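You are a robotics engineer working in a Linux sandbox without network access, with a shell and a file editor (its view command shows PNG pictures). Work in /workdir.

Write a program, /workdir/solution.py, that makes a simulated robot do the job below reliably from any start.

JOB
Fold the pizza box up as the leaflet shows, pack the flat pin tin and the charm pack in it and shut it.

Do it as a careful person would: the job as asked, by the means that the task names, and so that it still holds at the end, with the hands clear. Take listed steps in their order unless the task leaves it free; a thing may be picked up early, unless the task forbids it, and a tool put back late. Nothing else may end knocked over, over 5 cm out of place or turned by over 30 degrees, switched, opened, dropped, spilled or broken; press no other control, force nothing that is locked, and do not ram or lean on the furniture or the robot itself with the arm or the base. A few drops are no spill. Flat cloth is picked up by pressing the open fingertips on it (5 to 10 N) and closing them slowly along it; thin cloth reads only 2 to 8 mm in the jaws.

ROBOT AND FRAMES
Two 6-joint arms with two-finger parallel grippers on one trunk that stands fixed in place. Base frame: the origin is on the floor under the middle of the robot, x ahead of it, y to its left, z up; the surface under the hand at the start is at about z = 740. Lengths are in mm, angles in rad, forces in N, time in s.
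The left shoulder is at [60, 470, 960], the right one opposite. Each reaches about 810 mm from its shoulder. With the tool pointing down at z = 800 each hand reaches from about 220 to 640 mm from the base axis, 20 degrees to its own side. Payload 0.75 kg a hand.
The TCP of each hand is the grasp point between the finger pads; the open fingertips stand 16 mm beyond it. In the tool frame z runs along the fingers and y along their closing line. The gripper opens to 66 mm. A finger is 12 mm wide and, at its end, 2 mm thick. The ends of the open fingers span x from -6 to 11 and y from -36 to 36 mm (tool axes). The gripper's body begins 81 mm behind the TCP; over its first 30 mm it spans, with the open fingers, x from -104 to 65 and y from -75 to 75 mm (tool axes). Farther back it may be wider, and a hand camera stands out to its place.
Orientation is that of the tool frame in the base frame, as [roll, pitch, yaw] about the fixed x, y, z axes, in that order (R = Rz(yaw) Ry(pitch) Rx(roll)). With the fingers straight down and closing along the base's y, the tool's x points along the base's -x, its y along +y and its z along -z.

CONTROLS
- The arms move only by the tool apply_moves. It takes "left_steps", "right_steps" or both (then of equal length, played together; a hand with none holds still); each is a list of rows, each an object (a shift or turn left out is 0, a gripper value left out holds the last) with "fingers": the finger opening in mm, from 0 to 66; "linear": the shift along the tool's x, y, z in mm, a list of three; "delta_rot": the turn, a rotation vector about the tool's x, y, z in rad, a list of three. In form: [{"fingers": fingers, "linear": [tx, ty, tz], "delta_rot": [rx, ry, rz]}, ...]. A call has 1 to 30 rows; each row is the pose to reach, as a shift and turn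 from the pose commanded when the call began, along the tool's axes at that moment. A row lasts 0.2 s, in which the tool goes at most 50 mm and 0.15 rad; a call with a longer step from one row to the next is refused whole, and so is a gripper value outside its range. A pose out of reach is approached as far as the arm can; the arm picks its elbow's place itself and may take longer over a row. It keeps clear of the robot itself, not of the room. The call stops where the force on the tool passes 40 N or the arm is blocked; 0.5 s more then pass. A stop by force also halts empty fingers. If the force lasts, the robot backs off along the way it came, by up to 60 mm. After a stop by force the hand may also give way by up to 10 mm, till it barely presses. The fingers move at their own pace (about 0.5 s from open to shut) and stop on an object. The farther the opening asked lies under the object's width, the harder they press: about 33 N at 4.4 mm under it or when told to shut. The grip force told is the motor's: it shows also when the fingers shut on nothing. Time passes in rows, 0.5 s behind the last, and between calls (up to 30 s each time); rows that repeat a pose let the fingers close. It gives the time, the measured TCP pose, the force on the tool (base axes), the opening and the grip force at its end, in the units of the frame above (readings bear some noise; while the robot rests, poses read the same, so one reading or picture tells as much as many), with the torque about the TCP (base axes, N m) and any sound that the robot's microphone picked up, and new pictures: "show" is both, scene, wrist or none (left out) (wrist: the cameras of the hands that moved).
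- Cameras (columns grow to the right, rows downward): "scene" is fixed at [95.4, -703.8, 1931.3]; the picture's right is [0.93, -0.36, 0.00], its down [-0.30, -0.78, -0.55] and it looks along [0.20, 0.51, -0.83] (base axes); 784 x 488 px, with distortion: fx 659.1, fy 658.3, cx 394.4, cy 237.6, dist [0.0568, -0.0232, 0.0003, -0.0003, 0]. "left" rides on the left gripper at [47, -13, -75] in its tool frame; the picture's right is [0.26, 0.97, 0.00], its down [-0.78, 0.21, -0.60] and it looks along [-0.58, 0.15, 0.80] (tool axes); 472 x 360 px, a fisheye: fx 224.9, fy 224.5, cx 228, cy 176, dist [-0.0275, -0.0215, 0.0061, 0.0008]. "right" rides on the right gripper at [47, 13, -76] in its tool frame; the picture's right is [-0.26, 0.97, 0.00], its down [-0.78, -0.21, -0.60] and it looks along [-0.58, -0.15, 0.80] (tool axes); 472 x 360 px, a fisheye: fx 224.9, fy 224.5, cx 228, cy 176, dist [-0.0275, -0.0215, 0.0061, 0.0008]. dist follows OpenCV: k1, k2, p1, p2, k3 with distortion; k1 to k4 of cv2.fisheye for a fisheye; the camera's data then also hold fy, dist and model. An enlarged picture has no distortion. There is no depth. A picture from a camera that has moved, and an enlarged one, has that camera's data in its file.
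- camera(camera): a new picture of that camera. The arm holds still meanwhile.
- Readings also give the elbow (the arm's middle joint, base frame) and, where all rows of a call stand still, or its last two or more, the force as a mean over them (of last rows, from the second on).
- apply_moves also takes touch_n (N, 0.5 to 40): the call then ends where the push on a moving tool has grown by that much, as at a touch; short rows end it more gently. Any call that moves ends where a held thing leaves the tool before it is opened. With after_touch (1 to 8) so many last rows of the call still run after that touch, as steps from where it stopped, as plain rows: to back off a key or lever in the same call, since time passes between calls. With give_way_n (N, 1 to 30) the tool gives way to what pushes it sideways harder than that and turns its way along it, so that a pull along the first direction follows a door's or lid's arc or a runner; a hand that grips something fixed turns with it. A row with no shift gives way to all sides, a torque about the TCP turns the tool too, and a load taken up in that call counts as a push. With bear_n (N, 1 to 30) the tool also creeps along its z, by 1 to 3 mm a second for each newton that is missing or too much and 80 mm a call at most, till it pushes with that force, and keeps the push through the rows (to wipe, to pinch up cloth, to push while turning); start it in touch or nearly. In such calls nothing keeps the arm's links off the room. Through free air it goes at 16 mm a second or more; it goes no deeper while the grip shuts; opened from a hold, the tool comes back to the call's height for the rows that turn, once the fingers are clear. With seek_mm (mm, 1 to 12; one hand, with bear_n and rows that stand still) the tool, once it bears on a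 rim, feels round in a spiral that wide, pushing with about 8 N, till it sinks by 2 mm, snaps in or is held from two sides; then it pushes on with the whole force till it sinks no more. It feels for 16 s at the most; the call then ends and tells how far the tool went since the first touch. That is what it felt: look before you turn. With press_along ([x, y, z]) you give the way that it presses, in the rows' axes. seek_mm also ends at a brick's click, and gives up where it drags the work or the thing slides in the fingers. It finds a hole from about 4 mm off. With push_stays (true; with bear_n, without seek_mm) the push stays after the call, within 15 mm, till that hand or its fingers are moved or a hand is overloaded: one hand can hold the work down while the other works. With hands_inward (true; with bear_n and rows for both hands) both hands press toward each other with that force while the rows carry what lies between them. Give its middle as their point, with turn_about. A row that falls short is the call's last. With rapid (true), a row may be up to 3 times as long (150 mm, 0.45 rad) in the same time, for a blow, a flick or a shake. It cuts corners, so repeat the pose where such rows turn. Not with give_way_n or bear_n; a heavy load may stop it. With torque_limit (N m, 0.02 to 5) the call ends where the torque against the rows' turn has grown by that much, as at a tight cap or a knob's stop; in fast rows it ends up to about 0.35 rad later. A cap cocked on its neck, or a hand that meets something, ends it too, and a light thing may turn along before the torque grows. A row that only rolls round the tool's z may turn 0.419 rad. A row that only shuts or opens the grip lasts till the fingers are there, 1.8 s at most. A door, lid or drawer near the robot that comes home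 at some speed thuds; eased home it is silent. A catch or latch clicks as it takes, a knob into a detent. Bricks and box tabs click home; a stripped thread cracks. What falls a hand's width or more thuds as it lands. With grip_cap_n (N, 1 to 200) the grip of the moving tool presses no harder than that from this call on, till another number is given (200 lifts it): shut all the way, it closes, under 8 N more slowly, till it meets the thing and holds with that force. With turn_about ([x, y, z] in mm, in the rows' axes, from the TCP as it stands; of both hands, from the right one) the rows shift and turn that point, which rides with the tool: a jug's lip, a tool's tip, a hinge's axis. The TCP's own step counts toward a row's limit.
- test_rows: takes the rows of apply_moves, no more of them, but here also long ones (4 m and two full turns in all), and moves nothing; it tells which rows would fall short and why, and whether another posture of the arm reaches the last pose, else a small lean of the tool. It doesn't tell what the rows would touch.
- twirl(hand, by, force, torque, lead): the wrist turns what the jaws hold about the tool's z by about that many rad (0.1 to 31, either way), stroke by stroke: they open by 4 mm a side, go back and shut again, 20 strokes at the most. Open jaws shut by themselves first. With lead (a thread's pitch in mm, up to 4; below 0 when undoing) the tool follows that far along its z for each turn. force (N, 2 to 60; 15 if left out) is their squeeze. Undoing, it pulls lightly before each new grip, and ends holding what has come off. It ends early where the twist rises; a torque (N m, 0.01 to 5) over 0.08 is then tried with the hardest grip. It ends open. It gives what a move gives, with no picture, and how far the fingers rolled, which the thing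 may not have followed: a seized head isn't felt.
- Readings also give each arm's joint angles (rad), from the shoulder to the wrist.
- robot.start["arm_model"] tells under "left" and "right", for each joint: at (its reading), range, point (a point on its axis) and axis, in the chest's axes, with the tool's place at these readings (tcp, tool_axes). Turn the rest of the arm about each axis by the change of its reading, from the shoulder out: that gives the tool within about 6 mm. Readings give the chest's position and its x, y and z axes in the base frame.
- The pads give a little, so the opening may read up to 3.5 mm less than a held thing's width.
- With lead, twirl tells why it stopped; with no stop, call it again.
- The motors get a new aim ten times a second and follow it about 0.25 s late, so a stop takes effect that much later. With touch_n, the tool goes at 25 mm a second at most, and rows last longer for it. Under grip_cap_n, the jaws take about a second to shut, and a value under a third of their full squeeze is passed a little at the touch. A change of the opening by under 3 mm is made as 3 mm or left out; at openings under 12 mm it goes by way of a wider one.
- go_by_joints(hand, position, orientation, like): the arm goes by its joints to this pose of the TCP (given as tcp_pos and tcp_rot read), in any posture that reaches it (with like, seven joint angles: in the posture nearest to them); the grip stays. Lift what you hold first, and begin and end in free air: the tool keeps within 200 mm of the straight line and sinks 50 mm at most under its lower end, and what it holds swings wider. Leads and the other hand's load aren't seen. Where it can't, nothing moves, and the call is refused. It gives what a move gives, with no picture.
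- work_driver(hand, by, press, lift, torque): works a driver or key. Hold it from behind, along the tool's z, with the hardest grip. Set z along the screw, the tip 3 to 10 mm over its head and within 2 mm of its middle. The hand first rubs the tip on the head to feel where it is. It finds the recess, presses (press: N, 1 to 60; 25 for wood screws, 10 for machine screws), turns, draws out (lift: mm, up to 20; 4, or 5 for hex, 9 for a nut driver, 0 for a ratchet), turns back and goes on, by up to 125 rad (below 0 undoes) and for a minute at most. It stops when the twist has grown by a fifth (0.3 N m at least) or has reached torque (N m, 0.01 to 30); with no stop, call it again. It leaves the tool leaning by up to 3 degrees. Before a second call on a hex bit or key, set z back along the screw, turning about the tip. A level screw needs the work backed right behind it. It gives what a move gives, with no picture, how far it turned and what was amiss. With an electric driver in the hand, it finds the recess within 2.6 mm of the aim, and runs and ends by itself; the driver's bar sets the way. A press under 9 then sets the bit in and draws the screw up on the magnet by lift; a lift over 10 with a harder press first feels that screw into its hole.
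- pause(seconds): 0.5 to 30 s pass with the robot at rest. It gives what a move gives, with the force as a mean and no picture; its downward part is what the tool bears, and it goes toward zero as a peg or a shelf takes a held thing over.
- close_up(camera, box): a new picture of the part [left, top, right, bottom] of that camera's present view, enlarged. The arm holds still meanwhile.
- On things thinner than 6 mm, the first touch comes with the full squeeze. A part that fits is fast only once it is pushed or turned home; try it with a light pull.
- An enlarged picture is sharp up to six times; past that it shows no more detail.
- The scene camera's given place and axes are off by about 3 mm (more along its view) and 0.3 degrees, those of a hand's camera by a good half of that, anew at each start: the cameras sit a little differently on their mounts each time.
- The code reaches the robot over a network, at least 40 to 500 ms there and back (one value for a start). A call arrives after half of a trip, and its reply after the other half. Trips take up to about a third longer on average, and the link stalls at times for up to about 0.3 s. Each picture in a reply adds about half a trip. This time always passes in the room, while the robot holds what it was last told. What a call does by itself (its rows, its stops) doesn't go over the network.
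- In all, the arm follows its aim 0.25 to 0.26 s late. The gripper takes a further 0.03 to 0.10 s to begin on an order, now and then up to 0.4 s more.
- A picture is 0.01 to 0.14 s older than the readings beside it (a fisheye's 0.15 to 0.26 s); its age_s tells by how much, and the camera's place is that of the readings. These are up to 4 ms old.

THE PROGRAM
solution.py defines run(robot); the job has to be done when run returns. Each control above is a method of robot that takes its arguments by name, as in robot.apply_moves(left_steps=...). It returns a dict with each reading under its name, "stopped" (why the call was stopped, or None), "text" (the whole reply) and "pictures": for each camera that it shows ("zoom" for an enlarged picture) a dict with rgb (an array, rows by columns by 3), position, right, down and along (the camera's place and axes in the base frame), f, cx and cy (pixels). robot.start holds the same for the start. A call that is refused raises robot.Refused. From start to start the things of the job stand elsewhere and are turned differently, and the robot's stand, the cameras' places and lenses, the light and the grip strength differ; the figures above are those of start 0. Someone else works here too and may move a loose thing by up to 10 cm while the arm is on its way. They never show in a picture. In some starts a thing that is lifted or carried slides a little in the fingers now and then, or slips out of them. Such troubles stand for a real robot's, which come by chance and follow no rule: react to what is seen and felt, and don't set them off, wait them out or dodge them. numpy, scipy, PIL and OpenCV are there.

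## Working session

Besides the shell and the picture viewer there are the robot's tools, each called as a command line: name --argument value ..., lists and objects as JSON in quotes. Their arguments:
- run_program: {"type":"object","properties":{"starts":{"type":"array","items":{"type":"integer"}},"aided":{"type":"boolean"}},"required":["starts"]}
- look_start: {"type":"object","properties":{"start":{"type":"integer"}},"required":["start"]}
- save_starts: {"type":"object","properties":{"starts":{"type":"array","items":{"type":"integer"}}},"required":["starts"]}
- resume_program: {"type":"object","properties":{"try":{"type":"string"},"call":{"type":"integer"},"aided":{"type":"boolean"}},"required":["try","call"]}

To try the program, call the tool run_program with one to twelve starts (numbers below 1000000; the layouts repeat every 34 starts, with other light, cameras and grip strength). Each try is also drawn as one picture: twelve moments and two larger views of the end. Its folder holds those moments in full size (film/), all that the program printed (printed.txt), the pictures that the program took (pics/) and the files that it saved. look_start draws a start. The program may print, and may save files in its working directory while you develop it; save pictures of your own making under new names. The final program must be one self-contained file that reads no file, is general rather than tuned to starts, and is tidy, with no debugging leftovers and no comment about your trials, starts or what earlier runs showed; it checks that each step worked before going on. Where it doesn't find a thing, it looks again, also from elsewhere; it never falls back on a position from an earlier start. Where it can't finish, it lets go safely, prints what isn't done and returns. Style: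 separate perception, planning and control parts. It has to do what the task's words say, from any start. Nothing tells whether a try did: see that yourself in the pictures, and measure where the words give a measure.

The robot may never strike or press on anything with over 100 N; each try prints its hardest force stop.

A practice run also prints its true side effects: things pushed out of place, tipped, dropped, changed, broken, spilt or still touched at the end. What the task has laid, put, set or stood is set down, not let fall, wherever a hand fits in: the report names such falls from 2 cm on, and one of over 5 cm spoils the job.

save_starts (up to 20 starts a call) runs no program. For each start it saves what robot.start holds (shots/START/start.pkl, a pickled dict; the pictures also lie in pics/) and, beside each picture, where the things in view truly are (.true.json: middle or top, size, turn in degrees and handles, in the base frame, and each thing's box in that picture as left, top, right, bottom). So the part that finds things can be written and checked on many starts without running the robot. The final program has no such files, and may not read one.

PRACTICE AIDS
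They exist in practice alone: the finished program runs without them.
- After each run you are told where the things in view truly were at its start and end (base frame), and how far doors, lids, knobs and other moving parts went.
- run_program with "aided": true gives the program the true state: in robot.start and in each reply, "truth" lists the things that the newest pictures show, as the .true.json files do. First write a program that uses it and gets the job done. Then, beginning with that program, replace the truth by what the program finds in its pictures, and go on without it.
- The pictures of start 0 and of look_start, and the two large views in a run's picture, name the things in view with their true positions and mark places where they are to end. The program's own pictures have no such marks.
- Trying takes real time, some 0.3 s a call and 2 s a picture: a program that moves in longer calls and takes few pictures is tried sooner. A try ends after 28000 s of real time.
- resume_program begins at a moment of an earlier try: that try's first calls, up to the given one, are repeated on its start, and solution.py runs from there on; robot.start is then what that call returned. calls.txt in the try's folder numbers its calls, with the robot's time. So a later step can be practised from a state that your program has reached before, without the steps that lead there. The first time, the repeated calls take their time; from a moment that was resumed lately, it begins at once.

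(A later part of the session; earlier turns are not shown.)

```bash
cd /workdir && cat src/d_plan.py
```

```text
# ======================================================================== planning

class Unfinished(Exception):
    """A step of the job could not be done."""


class Stance:
    """A way to hold a hand. The jaws close along `outward`, and the hand leans (degrees) `toward` its camera's side.

    edge: the place on the finger's end that does the work, along the tool's x.
    """

    def __init__(self, outward, toward, lean, edge=10.):
        self.outward, self.toward, self.lean, self.edge = outward, toward, rad(lean), edge

    def step(self, at, tilt=0., opening=66., finger=1, **more):
        """Puts the end of the outer pad (1), the inner one (-1) or their middle (0) at a place; tilts the top outward."""
        c, s = np.cos(rad(tilt)), np.sin(rad(tilt))
        R = frame(-(self.outward * s + Z * c) * np.cos(self.lean) - self.toward * np.sin(self.lean), self.outward * c - Z * s)
        flip = np.sign(R[:, 0] @ self.toward)
        point = vec(self.edge, finger * flip * opening / 2, FINGER_END)
        return Step(np.asarray(at, float), R * (flip, flip, 1), point=point, **{'fingers': opening, **more})


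class Crease:
    """A crease that lies on the table, at one place along it, and the width of the card beyond it (or inward of it)."""
    WIDTHS = {'side': 49.5, 'wing': 40.7, 'front wall': 103.6, 'lid': 223.2}

    def __init__(self, name, along, inward=False):
        self.name, self.out, self.width = name, BOX.out[name], self.WIDTHS[name.rstrip('+-')]
        self.origin = BOX.pivot[name] + np.abs(np.cross(self.out, Z)) * along
        if inward:
            self.out, self.width = -self.out, self.width + 2 * self.origin @ self.out

    def radial(self, fold):
        return self.out * np.cos(rad(fold)) + Z * np.sin(rad(fold))

    def normal(self, fold):
        return self.radial(fold + 90)

    def at(self, fold, inset=0., height=0.):
        """A point of the folded card, inset from its edge and above its outer face."""
        return self.origin + (self.width - inset) * self.radial(fold) + (height - BOX.THICK / 2) * self.normal(fold)


def sided(name, s):
    return name + ('+' if s > 0 else '-')


def rest_after(fold):
    """The angle to which a crease springs back from a fold."""
    return max(.6 * (fold - 12), min(fold, 10))


def first_in_reach(arm, plans):
    """The first of these plans, each some lists of steps, that the arm reaches."""
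    for plan in plans:
        if arm.reaches(sum(plan, [])):
            return plan
    raise Stopped('no posture reaches the place')


class Moves:
    """The single manoeuvres. Most come to a place above their work, look there, work, withdraw and look again."""
    NO_PUSH = np.zeros(3)
    BEFORE, BEHIND = Stance(Y, -X, 3, 7), Stance(-Y, -X, 3, 7)
    LOOKOUTS = [(430, 290), (330, 220), (490, 200), (520, 400), (330, 430), (400, 120), (300, 60)]

    def __init__(self, robot):
        self.world = World()
        self.rig = Rig(robot, self.world)
        self.left, self.right = self.rig.arms
        self.move, self.things = self.rig.move, {}

    def picture(self, arm):
        view = self.rig.picture(arm.name)
        self.world.hide_fingers(arm.name, view, arm.opening)
        return view

    def look(self, arm, **doubts):
        """Follows the box with a hand's camera, and gives the fit."""
        self.world.loosen_box(1, .4)
        self.world.loosen_folds(.7)
        return self.world.follow_box(arm.name, arm.q, self.picture(arm), **doubts)

    def stand_back(self, arm, x=0., back=25., height=135.):
        """Takes a hand to where its camera has a wide view of the work."""
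        y = np.clip(arm.aim()[0][1] + back * arm.toward[1], -330, 270)
        self.rig.go(arm, Stance(X, arm.toward, 12).step((x, y, height), finger=0))

    def review(self, arm, expected, spread=4.):
        """Looks at what a manoeuvre has done, and again from elsewhere if the first of the expected folds is not confirmed."""
        world, holder, made, looks = self.world, self.other(arm), list(expected)[:1], []
        world.loosen_box(*((2, 2, holder.aim()[0]) if holder.push.any() else (3, 1.2)))
        world.loosen_folds(1.3)
        before = world.state()
        for place in (None, (-45, 30, 150), (35, 30, 175)):
            if place:
                world.restore(before)
                self.stand_back(arm, *place)
            fit = self.look(arm, expected=expected, spread=spread, doubted=made)
            if fit.confirms(*made) and (fit.as_expected or place):
                return
            looks.append((fit.share() + fit.share(*made), fit.share(), world.state()))
        _, share, state = max(looks, key=lambda look: look[0])
        world.restore(state)
        if share < Fit.GOOD - .05:
            raise Stopped('the box does not look as it should')

    def searches(self):
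        """Seeks the box all over the table with one camera after the other, and tells each time whether it was seen."""
        for aside in (False, True):
            if aside:
                self.look_out(self.right, 420, -420)
            for arm in (None, self.right, self.left):
                view = self.picture(arm) if arm else self.rig.picture('scene')
                pose = self.world.camera(arm.name, arm.q) if arm else (view.position, view.axes)
                place = find_box(view, pose, self.world.folds(), self.world.box()[0])
                if place is not None:
                    self.world.set_box(place, (15, 3) if arm else (7, 1.5))
                yield place is not None

    def look_out(self, arm, x, y):
        """Takes a hand high over a place of the base frame."""
        self.rig.go(arm, Stance(X, arm.toward, 0).step(self.world.into_box(vec(x, y, TABLE + 200), np.eye(3))[0], finger=0))

    def spot(self):
        """Notes and gives the things that the left hand's camera sees."""
        seen = find_things(self.picture(self.left), self.world.camera('left', self.left.q))
        self.things.update(seen)
        return seen

    def find(self, *things, from_here=True):
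        """Looks for things from where the left hand is, and then from one lookout after the other."""
        for place in [None] * from_here + self.LOOKOUTS:
            if place:
                self.look_out(self.left, *place)
            seen = self.spot()
            things = [thing for thing in things if thing not in seen]
            if not things:
                return
        raise Unfinished(f'find the {things[0].name}')

    def fold(self, name):
        return self.world.folds()[name]

    def other(self, arm):
        return self.right if arm is self.left else self.left

    def approach(self, arm, step):
        other = self.other(arm)
        if not other.push.any() and norm(other.aim()[0] - step.at) < 220:
            self.park(other)
        self.rig.go(arm, step)
        if 0 < self.look(arm).share() < Fit.CHANCE and not other.push.any():
            raise Stopped('the box is not where it was')

    def feel(self, arm, height):
        self.world.feel(arm.name, arm.q, arm.point, TABLE + height)

    def lid_is_up(self):
        return self.fold('back wall') + self.fold('lid') > 29

    def park(self, arm):
        y = 270 if arm is self.left else -395 if self.lid_is_up() or arm.aim()[0][1] < -350 else -270
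        step = Stance(X, arm.toward, 15).step((-20, y, 150), finger=0)
        if norm(arm.aim()[0] - step.at) > 30:
            self.rig.go(arm, step)
        if arm.lost:
            self.rig.sync(arm)

    def back_out(self, arm):
        """Opens a hand a little and, if it is in under the lid, draws it out."""
        self.move(arm, Step(push=self.NO_PUSH, fingers=min(66, arm.opening + 8), wait=2))
        at, R = arm.aim()
        if arm is self.right and R[1, 2] > .3 and abs(R[0, 0]) > .8:
            self.move(arm, Step(at + vec(0, -25, 6), pace=8), Step(vec(at[0], min(at[1] - 25, -385), at[2] + 15), pace=20))

    def hold(self, arm, x, y, lean=35., force=26., opening=66.):
        """Holds the card down with both fingertips."""
        def plan(more):
            step = Stance(X, arm.toward, lean + more).step((x, y, BOX.THICK), 0, opening, 0, pace=4)
            return [step.moved(75 * Z)], [step.moved(10 * Z, 20), step, Step(push=-force * Z)]
        if arm.push.any() and norm(arm.aim()[0][:2] - (x, y)) < 10:
            return
        above, down = first_in_reach(arm, map(plan, (0, 5, 10, 15)))
        self.approach(arm, *above)
        self.move(arm, *down)
        self.feel(arm, BOX.THICK)

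    def release(self, arm, expected):
        """Lifts the hand that has held the card, and looks with it."""
        self.move(arm, Step(push=self.NO_PUSH), Step(arm.aim()[0] + 25 * Z, pace=5), Step(arm.aim()[0] + 90 * Z, pace=25))
        self.review(arm, expected, 1.5)

    def drag(self, x, y):
        """Slides the flat blank under the fingertips, so that its middle comes to this place of the base frame."""
        arm = self.right
        [[step]] = first_in_reach(arm, ([[Stance(X, -Y, 0, 5).step((0, at, BOX.THICK), finger=0, pace=4)]] for at in (-62, -200)))
        self.park(self.left)
        self.approach(arm, step.moved(75 * Z))
        at, R = self.world.into_box(vec(x, y, TABLE) + step.at, step.R)
        self.move(arm, step.moved(10 * Z, 20), step, Step(push=-15 * Z))
        self.feel(arm, BOX.THICK)
        self.move(arm, Step(push=-15 * Z + 6 * unit(at - step.at)), Step(at, R, pace=10, wait=1), Step(push=self.NO_PUSH),
                  Step(at + 15 * Z, pace=8), Step(at + 110 * Z))
        self.world.set_box(vec(x, y, rotvec(self.world.box()[1])[2]), (7, 1.5))
        self.review(arm, {})

    def on_wall(self, arm, wall, lean):
        """The step that puts the jaws round a standing side wall."""
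        return Stance(wall.out, arm.toward, lean, 5).step(wall.at(self.fold(wall.name), 24, 1.5), 5, 36, 0, pace=8)

    def take_wall(self, arm, wall, lean):
        self.approach(arm, self.on_wall(arm, wall, lean).moved(80 * Z))
        step = self.on_wall(arm, wall, lean)
        self.move(arm, step.moved(35 * Z, 15), step, Step(fingers=0, wait=4), grip_cap_n=200)
        if not 1.2 < arm.opening < 6:
            raise Stopped('the jaws missed the card')
        return step

    def tow(self, x, y):
        """Leads the box by a standing side wall, till it lies straight with its middle at this place of the base frame."""
        def arrival(step):
            return Step(*self.world.into_box(vec(x, y, TABLE + 1) + step.at, step.R), pace=10, wait=1)
        ways = [(arm, Crease(side, 30 * arm.toward[1]), lean) for arm in self.rig.arms[::1 if self.lid_is_up() else -1]
                for side in ('side-', 'side+') if self.fold(side) > 60 for lean in (20, 35, 5, 50)]
        ways = [way for way in ways if way[0].reaches([self.on_wall(*way), arrival(self.on_wall(*way))])]
        if not ways:
            raise Stopped('no posture reaches the box')
        arm = ways[0][0]
        self.park(self.other(arm))
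        end = arrival(self.take_wall(*ways[0]))
        self.move(arm, end, Step(fingers=36, wait=3), Step(end.at + 35 * Z, pace=15), Step(end.at + 90 * Z))
        self.world.set_box(vec(x, y, 0), (5, 2))
        self.stand_back(arm)
        self.review(arm, {})

    def lift_edge(self, arm, crease, toward, top, grip):
        """Presses a pad against the edge of card that lies flat, and lifts it by friction. The other hand holds."""
        holder, rest = self.other(arm), rest_after(top) - crease.width / 20
        held = holder.push

        def plan(lean):
            def step(fold, inset, force=0., **more):
                push = force * (250 / crease.width * crease.normal(fold) - grip * crease.radial(fold))
                return Stance(crease.out, toward, lean).step(crease.at(fold, inset, .3), max(7 - .8 * fold, -6), 50,
                                                             **{'push': push, 'pace': 8, **more})
            down = [step(0, -4).moved(70 * Z), step(0, -4).moved(10 * Z, 15), step(0, -4, pace=4), Step(push=-3 * Z)]
            bite = [step(0, 0, push=-3 * Z - 6 * crease.out), step(0, 1, push=-3 * Z - grip * crease.out, wait=2)]
            up = [step(a, 1, 1) for a in top * np.linspace(0, 1, 24) ** 2]
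            back = [step(a, 1, .6, pace=15) for a in np.linspace(top, rest, 8)] + [step(rest, -10), step(rest, -25).moved(60 * Z, 15)]
            return down, bite, up, back
        self.approach(arm, first_in_reach(arm, map(plan, range(8, 50, 8)))[0][0])
        down, bite, up, back = first_in_reach(arm, map(plan, range(8, 50, 8)))
        self.move(arm, *down[1:], grip_cap_n=200)
        self.feel(arm, .3)
        self.rig.play({arm: bite, holder: [Step(push=held + .45 * grip * crease.out)]})
        self.move(arm, *up)
        kept = arm.miss() @ crease.radial(top) > -4
        self.rig.play({arm: back, holder: [Step(push=held)]})
        return kept

    def tip_base(self, wall, lean, crease, top=48.):
        """Takes a standing wall by its faces and tips the base up about the crease of a panel that is held down."""
        arm, upright = self.right, self.take_wall(self.right, wall, lean)

        def step(fold):
            R = turn(np.cross(Z, BOX.out[crease]) * rad(fold))
            return Step(BOX.pivot[crease] + R @ (upright.at - BOX.pivot[crease]), R @ upright.R, pace=14)
        self.move(arm, *map(step, np.r_[np.linspace(0, top, 13), top, np.linspace(top, 3, 12)]))
        self.move(arm, Step(fingers=36, wait=3), step(3).moved(70 * Z, 15))

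    def sweep(self, arm, crease, target, most=28.):
        """Pushes a panel that stands off the table over to an angle, with a pad on its outer face."""
        def plan(tilt0, lean):
            start, stance = self.fold(crease.name), Stance(crease.out, arm.toward if crease.out[0] else -X, lean)
            below = min(12, crease.at(start)[2] - 1.5 - max(0, 3 - tilt0))

            def step(fold, off=0., force=1., **more):
                tilt = np.interp(fold, (45, 90), (tilt0, 0))
                if fold < 90 - tilt:
                    at = crease.at(fold) - np.interp(fold, (start + 20, start + 50), (below, 12)) * crease.radial(90 - tilt)
                else:
                    at = crease.at(fold, np.interp(fold, (100, 135), (12, 7)))
                push = crease.normal(max(fold, 72)) * force * np.interp(fold, (20, 60, 90, 135, 165), (8, 6, 7, 11, 16))
                return stance.step(at + off, tilt, push=push, **more)
            come = [step(start, 12 * crease.out + 70 * Z, 0), step(start, 9 * crease.out + 6 * Z, 0, pace=15),
                    step(start, 5 * crease.out, 0, pace=5)]
            over = [step(a, pace=7) for a in np.linspace(start, target, int(abs(target - start) / 7) + 2)] + [Step(wait=1)]
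            back = [step(a, force=0, pace=10) for a in np.linspace(target, 78, int((target - 78) / 10) + 2)]
            return come, over, back + [back[-1].moved(8 * crease.out + 65 * Z, 20)]

        def best():
            return first_in_reach(arm, (plan(*p) for p in ((13, 15), (13, 20), (10, 25), (5, 30), (0, 30), (0, 38), (0, 45), (0, 52))))
< truncated lines 299-505 >
... np.sin(tilt))
            rise.append(self.straddle(upper, lower, np.interp(a, (30, 90), (2, 6)), pace=5))
        self.rig.play({right: rise, left: [Step(wait=4), Step(push=-2 * Y, wait=3), Step(push=-5 * Y)]})
        if max(norm(left.miss()), norm(right.miss())) > 9:
            raise Stopped('the back wall did not stand up')
        self.move(right, *[self.pitch_lid(gape, 7, 2, span) for gape, span in np.linspace((46, 53), (38, 66), 4)])
        self.move(right, *[self.pitch_lid(gape, 7, 3) for gape in (34, 30, 25)])
        self.rig.play({left: [Step(push=self.NO_PUSH), stop.moved(vec(0, 50, 7), 15), stop.moved(vec(0, 60, 125), 20)],
                       right: [self.pitch_lid(20, 1, 3)]})
        if abs(self.felt_gape() - 20) > 8:
            raise Stopped('the lid did not come down')
        self.review(left, {'back wall': 90, 'lid': 90 - self.felt_gape()}, 2.)

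    def tuck_flap(self):
        """Bends the flap in, brings it down behind the front wall and presses the lid home."""
        left, right, bent = self.left, self.right, 108
        gape, flap = 180 - self.fold('back wall') - self.fold('lid'), self.fold('flap')
        self.move(left, self.on_flap(gape, flap, 35, 40, pace=15), self.on_flap(gape, flap, 35, 10, pace=10), self.on_flap(gape, flap, 35))
        for fold, tilt, force in np.linspace((flap, 35, 2), (bent, 50, 6), 6)[1:]:
            self.rig.play({left: [self.on_flap(gape, fold, tilt, inward=force)], right: [self.pitch_lid(20, force, 2)]})
        for a, fold, tilt in np.linspace((gape, bent, 48), (9.5, bent - 4, 42), 5)[1:]:
            self.rig.play({left: [self.on_flap(a, fold, tilt, inward=6, down=1)], right: [self.pitch_lid(a, 6, 4)]})
        at = left.aim()[0]
        self.rig.play({left: [Step(at + vec(0, 8, 1), push=self.NO_PUSH, pace=2), Step(at + vec(0, 15, 6), pace=5)],
                       right: [self.pitch_lid(8, 2, 5)]})
        press = self.BEFORE.step((0, 70, 53), 8, 0, push=-3 * Z, pace=3, wait=2)
        self.move(left, self.BEFORE.step((0, 110, 125), 40, 0, pace=15), press.moved(55 * Z, 15), press.moved(30 * Z, 8), press)
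        self.rig.insist(left, 12)
        at = right.aim()[0]
        self.move(right, Step(push=self.NO_PUSH), Step(at + vec(0, -8, 20), pace=5), Step(at + vec(0, -80, 120), pace=15))
        self.move(left, Step(push=self.NO_PUSH), press.moved(10 * Z, 3), press.moved(vec(0, 40, 90)))
        self.stand_back(left, back=0, height=150)
        self.review(left, {'back wall': 50, 'lid': 54} if self.spot() else {'back wall': 89, 'lid': 91, 'flap': 87})

    def pack(self, thing, x):
        """Takes a thing by its long sides and sets it down in the box."""
        arm, width = self.left, thing.width

        def plan(top, toward, lean):
            take = Stance(np.cross(toward, Z), toward, lean, 5).step((*top[:2], 11), finger=0, pace=5)
            leave = Stance(X, Y, lean, 5).step((x, 0, BOX.THICK + 3), opening=0, finger=0, pace=4)
            return ([take.moved(75 * Z), take.moved(22 * Z, 15), take, take.moved(-7 * Z, 3)],
                    [leave.moved(63 * Z, 25), leave.moved(10 * Z, 12), leave])

        def best():
            top, axes = self.world.into_box(*self.things[thing])
            home = self.world.into_box(arm.chain.shoulder, axes)[0] - top
            ways = sorted((axes @ rot_z(k * np.pi / 2) @ X for k in thing.quarters), key=lambda way: -way @ home)
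            return first_in_reach(arm, (plan(top, way, lean) for lean in (25, 20, 30, 15, 10, 35, 0, 42) for way in ways[:3]))
        for tries in range(4):
            if not tries or norm(arm.aim()[0] - best()[0][0].at) > 15:
                self.rig.go(arm, best()[0][0])
                self.find(thing)
        come, carry = best()
        # It feels for what the thing lies on: the board, or the table.
        self.move(arm, *come, Step(wait=1))
        at = vec(*come[-1].at[:2], 12 if arm.pose()[0][2] > 6.5 else 5)
        if arm.pose()[0][2] > 16:
            raise Stopped(f'a finger came down on the {thing.name}')
        self.move(arm, Step(at, push=self.NO_PUSH, pace=5, wait=1), Step(fingers=0, wait=5), grip_cap_n=15)
        if abs(arm.opening - width) > 6:
            raise Stopped(f'the jaws missed the {thing.name}')
        self.move(arm, Step(at + 20 * Z, pace=10), Step(at + 55 * Z, pace=20), *carry, carrying=True)
        at = carry[-1].at
        self.move(arm, Step(fingers=min(66, width + 8), wait=3), Step(at + 20 * Z, pace=8), Step(at + 70 * Z),
                  Step(vec(0, 45, 125), fingers=66))
        self.review(arm, {})
        self.find(thing)


class Job(Moves):
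    """The steps of the job in the leaflet's order. Each is checked, and tried again where it has not worked."""
    FOLDING_PLACE, CRAMPED_PLACE, PACKING_PLACE = vec(405, -105), vec(400, -116), vec(405, -45)

    def __init__(self, robot):
        super().__init__(robot)
        self.place, self.creases = self.FOLDING_PLACE, ()

    def attempt(self, what, done, action, tries=4):
        """Repeats an action till something is done, and tells whether it is."""
        for _ in range(tries):
            if done():
                break
            try:
                self.bring_box()
                action()
            except Stopped as stop:
                print(f'Trying again to {what}: {stop}')
                self.recover()
        return done()

    def achieve(self, what, done, action):
        if not self.attempt(what, done, action):
            raise Unfinished(what)

    def let_go(self):
        for arm in (self.rig.last, self.other(self.rig.last)):
            for _ in range(3):
                try:
                    self.back_out(arm)
                    self.park(arm)
                    break
                except Stopped as stop:
                    print(f'Trying again to get the {arm.name} hand clear: {stop}')

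    def recover(self):
        """Gets the hands clear and takes stock of the box."""
        self.let_go()
        self.world.loosen_box(5, 2)
        self.world.loosen_folds(3)
        if not (self.take_stock() or any(seen and self.take_stock() for seen in self.searches())):
            raise Unfinished('find the box')

    def take_stock(self):
        return any([self.look(arm, doubted=self.creases).confirms() for arm in self.rig.arms])

    def calibrate(self):
        """Finds the blank, and learns from its pictures how each hand truly stands."""
        self.world.set_box(vec(*self.place, 0), (100, 30))
        for arm in self.rig.arms:
            self.world.see_fingers(arm.name, View(self.rig.robot.start['pictures'][arm.name]), arm.opening)
            self.rig.sync(arm)
        if not any(self.searches()):
            raise Unfinished('find the blank')
        for arm in self.rig.arms:
            self.park(self.other(arm))
            s, away, seen = arm.toward[1], unit((self.world.box()[0] - arm.chain.shoulder) * (1, 1, 0)), 0
            for x, y, z, lean, roll in ((-60, 90, 130, 15, 0), (-40, 140, 70, 30, .8), (-20, 70, 60, 25, -.8),
                                        (0, 120, 160, 10, .4), (-70, 40, 90, 20, -.4), (20, 60, 100, 20, 1.2)):
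                step = Stance(np.cross(Z, away), -away, lean, 5).step((x, s * y, z), finger=0)
                self.move(arm, Step(step.at, step.R @ rot_z(s * roll), point=step.point))
                arm.learn()
                seen += self.world.follow_box(arm.name, arm.q, self.picture(arm)).confirms()
                if seen == 3:
                    break
            else:
                raise Unfinished('find the blank')

    def survey(self):
        self.find(*THINGS, from_here=False)

    def bring_box(self):
        """Slides the box to the working place, where both hands reach all of it."""
        for _ in range(3):
            o, B = self.world.box()
            if max(norm((o[:2] - self.place) / (14, 9)), abs(B[1, 0]) / rad(5)) > (2.5 if self.lid_is_up() else 1):
                (self.tow if max(self.fold('side-'), self.fold('side+')) > 60 else self.drag)(*self.place)

    def room_at(self, x, y):
        """How far the things to pack are from this place of the base frame."""
        return min(norm(top[:2] - (x, y)) for top, _ in self.things.values())

    def fold_sides(self):
        """A side wall is too narrow to be lifted by its edge: it is held down, and the rest is lifted about its crease."""
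        def crease_far():
            self.hold(self.right, 116, -10, 25, opening=24)
            self.lift_edge(self.left, Crease('side+', 20, inward=True), Y, 48, 14)
            self.release(self.right, {'side+': 10})

        def crease_near():
            self.hold(self.left, -116, 10, 25, opening=24)
            self.tip_base(Crease('side+', -30), 22, 'side-')
            self.release(self.left, {'side-': 11})

        def turn_up(name, crease):
            self.achieve('crease the side walls', lambda: self.fold(name) > 5, crease)
            self.bring_box()
            self.steady_front()
            self.sweep(self.right, Crease(name, -30), 152)
            if self.fold(name) < 15:
                self.world.set_folds({name: 0}, 1)
        room = min(self.room_at(*self.FOLDING_PLACE + (x, 203)) for x in (-80, -40, 0, 40, 80))
        self.place, self.creases = self.FOLDING_PLACE if room > 80 else self.CRAMPED_PLACE, ('side+', 'side-')
        for name, crease in (('side+', crease_far), ('side-', crease_near)):
            self.achieve('fold the side walls up', lambda: self.fold(name) > 70, lambda: turn_up(name, crease))

    def fold_ears(self):
        def turn_in(s, end):
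            if end < 0:
                self.steady_front()
            else:
                self.steady_back()
            self.turn_ear(self.left if end > 0 else self.right, s, end)
        for end, name in ((-1, 'back ear'), (1, 'front ear')):
            for s in (1, -1):
                self.creases = sided('side', s), sided(name, s)
                self.achieve('turn the ears in', lambda: self.fold(sided(name, s)) > 77, lambda: turn_in(s, end))

    def steady_back(self):
        if not self.right.push.any():
            self.park(self.left)
        self.hold(self.right, 0, -66, 30, 26, 20)

    def steady_front(self):
        self.hold(self.left, 0, 105, 35, 26, 20)

    def fold_front(self):
        def set_side(name):
            self.steady_back()
            self.sweep(self.left, Crease(name, 60), 91, 0)

        def lifted():
            return 2 * self.fold('front wall') + self.fold('wall top') + self.fold('inner wall') > 12

        def lift():
            self.release(self.right, {})
            self.hold(self.left, 35, 134, 40, opening=40)
            self.tip_base(Crease('side-', -55), 32, 'front wall')
            self.release(self.left, {'front wall': 9, 'side-': 83})

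        def roll():
            self.achieve('crease the front wall', lifted, lift)
            for name in ('side-', 'side+'):
                self.attempt('stand the side walls upright', lambda: self.fold(name) > 83, lambda: set_side(name), 2)
            self.steady_back()
            self.rig.clicks = 0
            self.roll_over(max((-10, -65, 45), key=lambda x: min(self.room_at(*self.place + (x, 225)), 90)))
            self.latch()

        def latched():
            return self.fold('front wall') > 80 and self.fold('wall top') > 66
        self.creases, places, pressed = ('front wall',), (0, -45, 45) * 2, []

        def press():
            self.press_wall(places[len(pressed)])
            pressed.append(True)
        self.attempt('fold the front wall and latch it', lambda: latched() and pressed and self.rig.clicks >= 2,
                     lambda: press() if latched() else roll(), 6)
        if not latched():
            raise Unfinished('fold the front wall and latch it')
        self.world.fasten(dict.fromkeys(('front wall', 'wall top', 'inner wall', 'side-', 'side+', 'front ear-', 'front ear+'), 89.7))

    def fold_lid_rim(self):
        def lift():
            self.hold(self.left, 0, 15, 20, 26, 50)
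            kept = self.lift_edge(self.right, Crease('lid', 0), -X, 70, 11)
            self.stand_back(self.right, height=150)
            self.review(self.right, {'lid': 21 * kept})

        def turn_up(name, *grasp):
            self.creases = 'lid', name
            self.achieve('lift the lid', lambda: self.fold('lid') + self.fold('back wall') > 13, lift)
            self.hold(self.left, 0, 15, 20, 26, 50)
            self.twist(name, *grasp)

        def set_wing(name):
            self.creases = 'lid', name
            self.hold(self.left, 0, 15, 20, 26, 50)
            self.sweep(self.right, Crease(name, -250), 172)
        self.place = self.PACKING_PLACE
        for s in (-1, 1):
            name, grasp = sided('wing', s), (vec(s * 112, -284, 1.5), unit(vec(-s * .176, 1, 0)), -s * Z, False)
            self.achieve('fold the wings up', lambda: self.fold(name) > 40, lambda: turn_up(name, *grasp))
        self.achieve('fold the flap up', lambda: self.fold('flap') > 40,
                     lambda: turn_up('flap', vec(0, -342, 1.5), unit(vec(.14, 1, 0)), Z, True))
        for name in ('wing+', 'wing-'):
            self.attempt('fold the wings up', lambda: self.fold(name) > 88, lambda: set_wing(name), 3)
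            self.achieve('fold the wings up', lambda: self.fold(name) > 80, lambda: set_wing(name))

    def fold_back(self):
        def stand_up():
            self.hold(self.left, 0, 42, 33, 22, 44)
            self.raise_lid()
        self.creases = ('back wall',)
        self.achieve('raise the back wall', lambda: self.fold('back wall') > 15, stand_up)

    def packed(self, thing):
        return np.abs(self.world.into_box(*self.things[thing])[0][:2]).max() < 52

    def pack_things(self):
        for thing, x in zip(THINGS, (-38, 33)):
            self.achieve(f'pack the {thing.name}', lambda: self.packed(thing), lambda: self.pack(thing, x))

    def shut(self):
        def close():
            self.lower_lid()
            self.tuck_flap()
        self.achieve('shut the lid', lambda: self.fold('back wall') > 83 and self.fold('back wall') + self.fold('lid') > 174, close)


def run(robot):
    job = Job(robot)
    steps = [('find the blank', job.calibrate), ('find the things', job.survey), ('fold the side walls up', job.fold_sides),
             ('turn the ears in', job.fold_ears), ('fold the front wall and latch it', job.fold_front),
             ('fold the wings and the flap up', job.fold_lid_rim), ('raise the back wall', job.fold_back),
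             ('pack the things', job.pack_things), ('shut the lid', job.shut)]
    try:
        while steps:
            steps[0][1]()
            steps.pop(0)
        print('The box is folded, packed and shut.')
    except (Unfinished, Stopped) as failure:
        print(f'Gave up at: {failure}. Not done: {", ".join(what for what, _ in steps)}.')
    finally:
        job.let_go()
```

```bash
cd /workdir && cat src/a_geom.py && cat dev/x25.py && cat mk.sh mx.sh
```

```text
"""Folds a pizza box from its flat blank, packs two things in it and shuts it.

The file has four parts: models (the arms and the box), perception, control and planning.
Lengths are in mm and forces in N; angles are in rad unless their name or use says degrees.
"""
import re
from collections import namedtuple
from types import SimpleNamespace

import cv2
import numpy as np
from scipy.ndimage import gaussian_filter1d
from scipy.spatial.transform import Rotation

X, Y, Z = np.eye(3)
TABLE = 740.0
FINGER_END = 15.6
rad, deg, norm = np.radians, np.degrees, np.linalg.norm


# ======================================================================== models

def vec(*values):
    return np.array(values, float)


def unit(v):
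    return np.asarray(v, float) / norm(v)


def turn(v):
    """The rotation matrix of a rotation vector."""
    return Rotation.from_rotvec(v).as_matrix()


def rotvec(R):
    return Rotation.from_matrix(R).as_rotvec()


def rot_y(a):
    c, s = np.cos(a), np.sin(a)
    return np.array([[c, 0, s], [0, 1, 0], [-s, 0, c]])


def rot_z(a):
    c, s = np.cos(a), np.sin(a)
    return np.array([[c, -s, 0], [s, c, 0], [0, 0, 1]])


def frame(z, y):
    """The tool orientation with the fingers along z and closing as nearly along y as may be."""
    z = unit(z)
    y = unit(y - z * np.dot(y, z))
    return np.c_[np.cross(y, z), y, z]


def wrap(a):
    return (a + np.pi) % (2 * np.pi) - np.pi


class Chain:
    """The kinematics of one arm: waist, shoulder, elbow, forearm roll, wrist pitch, wrist roll."""
    LOW = vec(-3.05, -1.81, .035, -3.05, -1.83, -2.9)
    HIGH = vec(3.05, 1.22, 3.1, 3.05, 2.199, 2.9)
    UPPER, FORE, HAND = vec(59.55, 0, 300), 300., 199.8

    def __init__(self, name):
        left = name == 'left'
        self.shoulder = vec(60, 470 if left else -470, 960)
        self.mirror = vec(-1, 1, 1, -1, 1, -1) if left else np.ones(6)

    def forward(self, q):
        """The TCP, the tool's axes, and each joint's axis and a point on it."""
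        R1 = rot_z(q[0])
        R2 = R1 @ rot_y(q[1])
        R3 = R2 @ rot_y(q[2])
        R4 = R3 @ rot_z(q[3])
        R5 = R4 @ rot_y(q[4])
        elbow = self.shoulder + R2 @ self.UPPER
        wrist = elbow + R3[:, 2] * self.FORE
        axes = np.array([Z, R1[:, 1], R2[:, 1], R3[:, 2], R4[:, 1], R5[:, 2]])
        points = np.array([self.shoulder, self.shoulder, elbow, wrist, wrist, wrist])
        return wrist + R5[:, 2] * self.HAND, R5 @ rot_z(q[5]), axes, points

    def inverse(self, p, R, near=None):
        w = p - R[:, 2] * self.HAND - self.shoulder
        upper, offset = norm(self.UPPER), np.arctan2(self.UPPER[0], self.UPPER[2])
        bend = np.arccos(np.clip((w @ w - upper ** 2 - self.FORE ** 2) / (2 * upper * self.FORE), -1, 1))
        lean = np.arctan2(np.hypot(w[0], w[1]), w[2]) - np.arctan2(self.FORE * np.sin(bend),
                                                                   upper + self.FORE * np.cos(bend))
        arm = vec(np.arctan2(w[1], w[0]), lean - offset, bend + offset)
        M = (rot_z(arm[0]) @ rot_y(lean + bend)).T @ R
        a, b, c = np.arctan2(M[1, 2], M[0, 2]), np.arccos(np.clip(M[2, 2], -1, 1)), np.arctan2(M[2, 1], -M[2, 0])
        both = np.r_[arm, a, b, c], np.r_[arm, wrap(a + np.pi), -b, wrap(c + np.pi)]
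        return both[0] if near is None else min(both, key=lambda q: np.abs(q - near).sum())

    def levers(self, q, point, direction):
        """The lever (m) about each joint of a force on a point that is given in the tool frame."""
        p, R, axes, points = self.forward(q)
        return np.einsum('ij,ij->i', np.cross(p + R @ point - points, direction), axes) / 1000

    def weight_levers(self, q):
        return self.levers(q, vec(10, 0, -110), -Z)


def mirrored(half):
    return half + [(-x, y) for x, y in half[::-1]]


class Box:
    """The blank as a tree of stiff panels. Its frame lies under the middle of the base, y toward the front wall."""
    THICK = 3.
    STRIP = 'front wall', 'wall top', 'inner wall'
    # name: parent, a point of the crease, the direction away from it, the outline (clockwise; * for each side)
    PANELS = {
        'base': (None, None, None, mirrored([(91.5, 96.5), (91.5, -96.5)])),
        'side*': ('base', (91.5, 0), (1, 0), [(91.5, 93.5), (141, 93.5), (141, -93.5), (91.5, -93.5)]),
        'front ear*': ('side*', (0, 93.5), (0, 1), [(95, 153.7), (129.3, 153.7), (139, 133.6), (139, 93.5), (95, 93.5)]),
        'back ear*': ('side*', (0, -93.5), (0, -1),
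                      [(95, -93.5), (139, -93.5), (139, -130.7), (128, -149.8), (95, -149.8)]),
        'front wall': ('base', (0, 96.5), (0, 1), mirrored([(93.4, 145.5), (93.4, 96.5)])),
        'wall top': ('front wall', (0, 145.5), (0, 1), mirrored([(88.9, 152.5), (88.9, 145.5)])),
        'inner wall': ('wall top', (0, 152.5), (0, 1), mirrored([(86.3, 200.1), (88.6, 152.5)])),
        'back wall': ('base', (0, -96.5), (0, -1), mirrored([(92, -96.5), (92, -146)])),
        'lid': ('back wall', (0, -146), (0, -1), mirrored([(87.3, -146), (87.3, -328.7)])),
        'wing*': ('lid', (87.3, 0), (1, 0), [(87.3, -152.7), (95.3, -152.7), (108.5, -164.2), (119, -180.7),
                                             (128, -198.8), (128, -307), (87.3, -322.5)]),
        'flap': ('lid', (0, -328.7), (0, -1), mirrored([(81.6, -328.7), (70.4, -369.2)])),
    }

    def __init__(self):
        self.parent, self.pivot, self.out, self.outline = {}, {}, {}, {}
        for key, (parent, pivot, out, outline) in self.PANELS.items():
            for s in (-1, 1) if '*' in key else (1,):
                mark = '+' if s > 0 else '-'
                name = key.replace('*', mark)
                self.outline[name] = (np.array(outline) * (s, 1))[::s]
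                if parent:
                    self.parent[name] = parent.replace('*', mark)
                    self.pivot[name] = vec(s * pivot[0], pivot[1], self.THICK / 2)
                    self.out[name] = vec(s * out[0], out[1], 0)
        self.names = list(self.outline)

    def poses(self, folds):
        """For each panel (R, t), which take its points from the flat blank to where these folds (degrees) put them."""
        poses = {'base': (np.eye(3), np.zeros(3))}
        for name, parent in self.parent.items():
            R, t = poses[parent]
            fold = turn(np.cross(self.out[name], Z) * rad(folds.get(name, 0.)))
            poses[name] = R @ fold, t + R @ (self.pivot[name] - fold @ self.pivot[name])
        return poses

    def place(self, panel, point, folds):
        """Where a point of the flat blank comes to lie, and how its panel is turned."""
        R, t = self.poses(folds)[panel]
        return R @ point + t, R

    @staticmethod
    def rests(crease):
        """The ways in which a crease, with those that are folded together with it, may come to rest."""
        if crease in Box.STRIP:
            names = Box.STRIP
            folds = (0, 0, 0), (20, 5, 5), (48, 10, 8), (53, 40, 6), (50, 45, 40), (52, 35, 70), (90, 80, 100)
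        elif crease in ('back wall', 'lid'):
            names, folds = ('back wall', 'lid'), ((0, 0), (0, 20), (0, 40), (25, 20), (45, 30), (50, 50), (70, 60), (88, 75), (89, 91))
        else:
            names, folds = (crease,), [(a,) for a in range(-5, 96, 20)]
        return [dict(zip(names, f)) for f in folds]

    def carries(self, name, panel):
        """Whether the crease of the first panel moves the second."""
        while panel != 'base' and panel != name:
            panel = self.parent[panel]
        return panel == name


BOX = Box()

# colour: weights of red, green and blue that bring it out; stripes: where it has that colour, across its width;
# quarters: the quarter turns from its length along which a hand may come to take it
Thing = namedtuple('Thing', 'name length width colour stripes quarters')
THINGS = (Thing('flat pin tin', 75, 48, (-.6, -.4, 1), ((-24, 24),), (0, 2)),
          Thing('charm pack', 57, 57, (-1.7, 1.7, 0), ((-28.5, -15), (15, 28.5)), (0, 1, 2, 3)))
class Exp(Job):
    first=1
    def peek(self):
        self.rig.call('camera',camera='scene'); self.rig.call('camera',camera='right'); self.rig.call('camera',camera='left'); a=true_state(TRUTH)[1]; log('     ',[a[k] for k in ('front wall','wall top','inner wall','front ear-','front ear+','side-','side+')])
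    def roll_over(self,entry):
        if self.first==1: keep(self,'preroll')
        mv=self.move
        def move(arm,*steps,**kw):
            if len(steps)==11: mv(arm,*steps[:5]); self.peek(); steps=steps[5:]
            mv(arm,*steps,**kw); self.peek()
        self.move=move
        try: super().roll_over(entry)
        finally: self.move=mv
    def latch(self):
        if self.first: self.first-=1; raise Stopped('test')
        super().latch()
def run(robot):
    job=restore(robot,Exp)
    try:
        for n in ('fold_front',): log('=====',n); getattr(job,n)(); keep(job,n)
        job.place=job.PACKING_PLACE; job.bring_box()
    except Exception: log(traceback.format_exc()[-250:]); save()
#!/bin/sh
# mk.sh FIRST LAST [RUN STATE]
cd /workdir; S=""; if [ -n "$3" ]; then python3 st.py $3 $4; S=dev/state.py; fi
cat src/a_geom.py src/b_see.py src/c_ctl.py src/d_plan.py dev/dbg.py $S dev/aid.py > solution.py; echo "FIRST,LAST='$1','$2'" >> solution.py; python3 -m py_compile solution.py
#!/bin/sh
# mx.sh RUN STATE FILE
cd /workdir; python3 st.py $1 $2; cat src/a_geom.py src/b_see.py src/c_ctl.py src/d_plan.py dev/dbg.py dev/state.py dev/aid.py $3 > solution.py; python3 -m py_compile solution.py
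```

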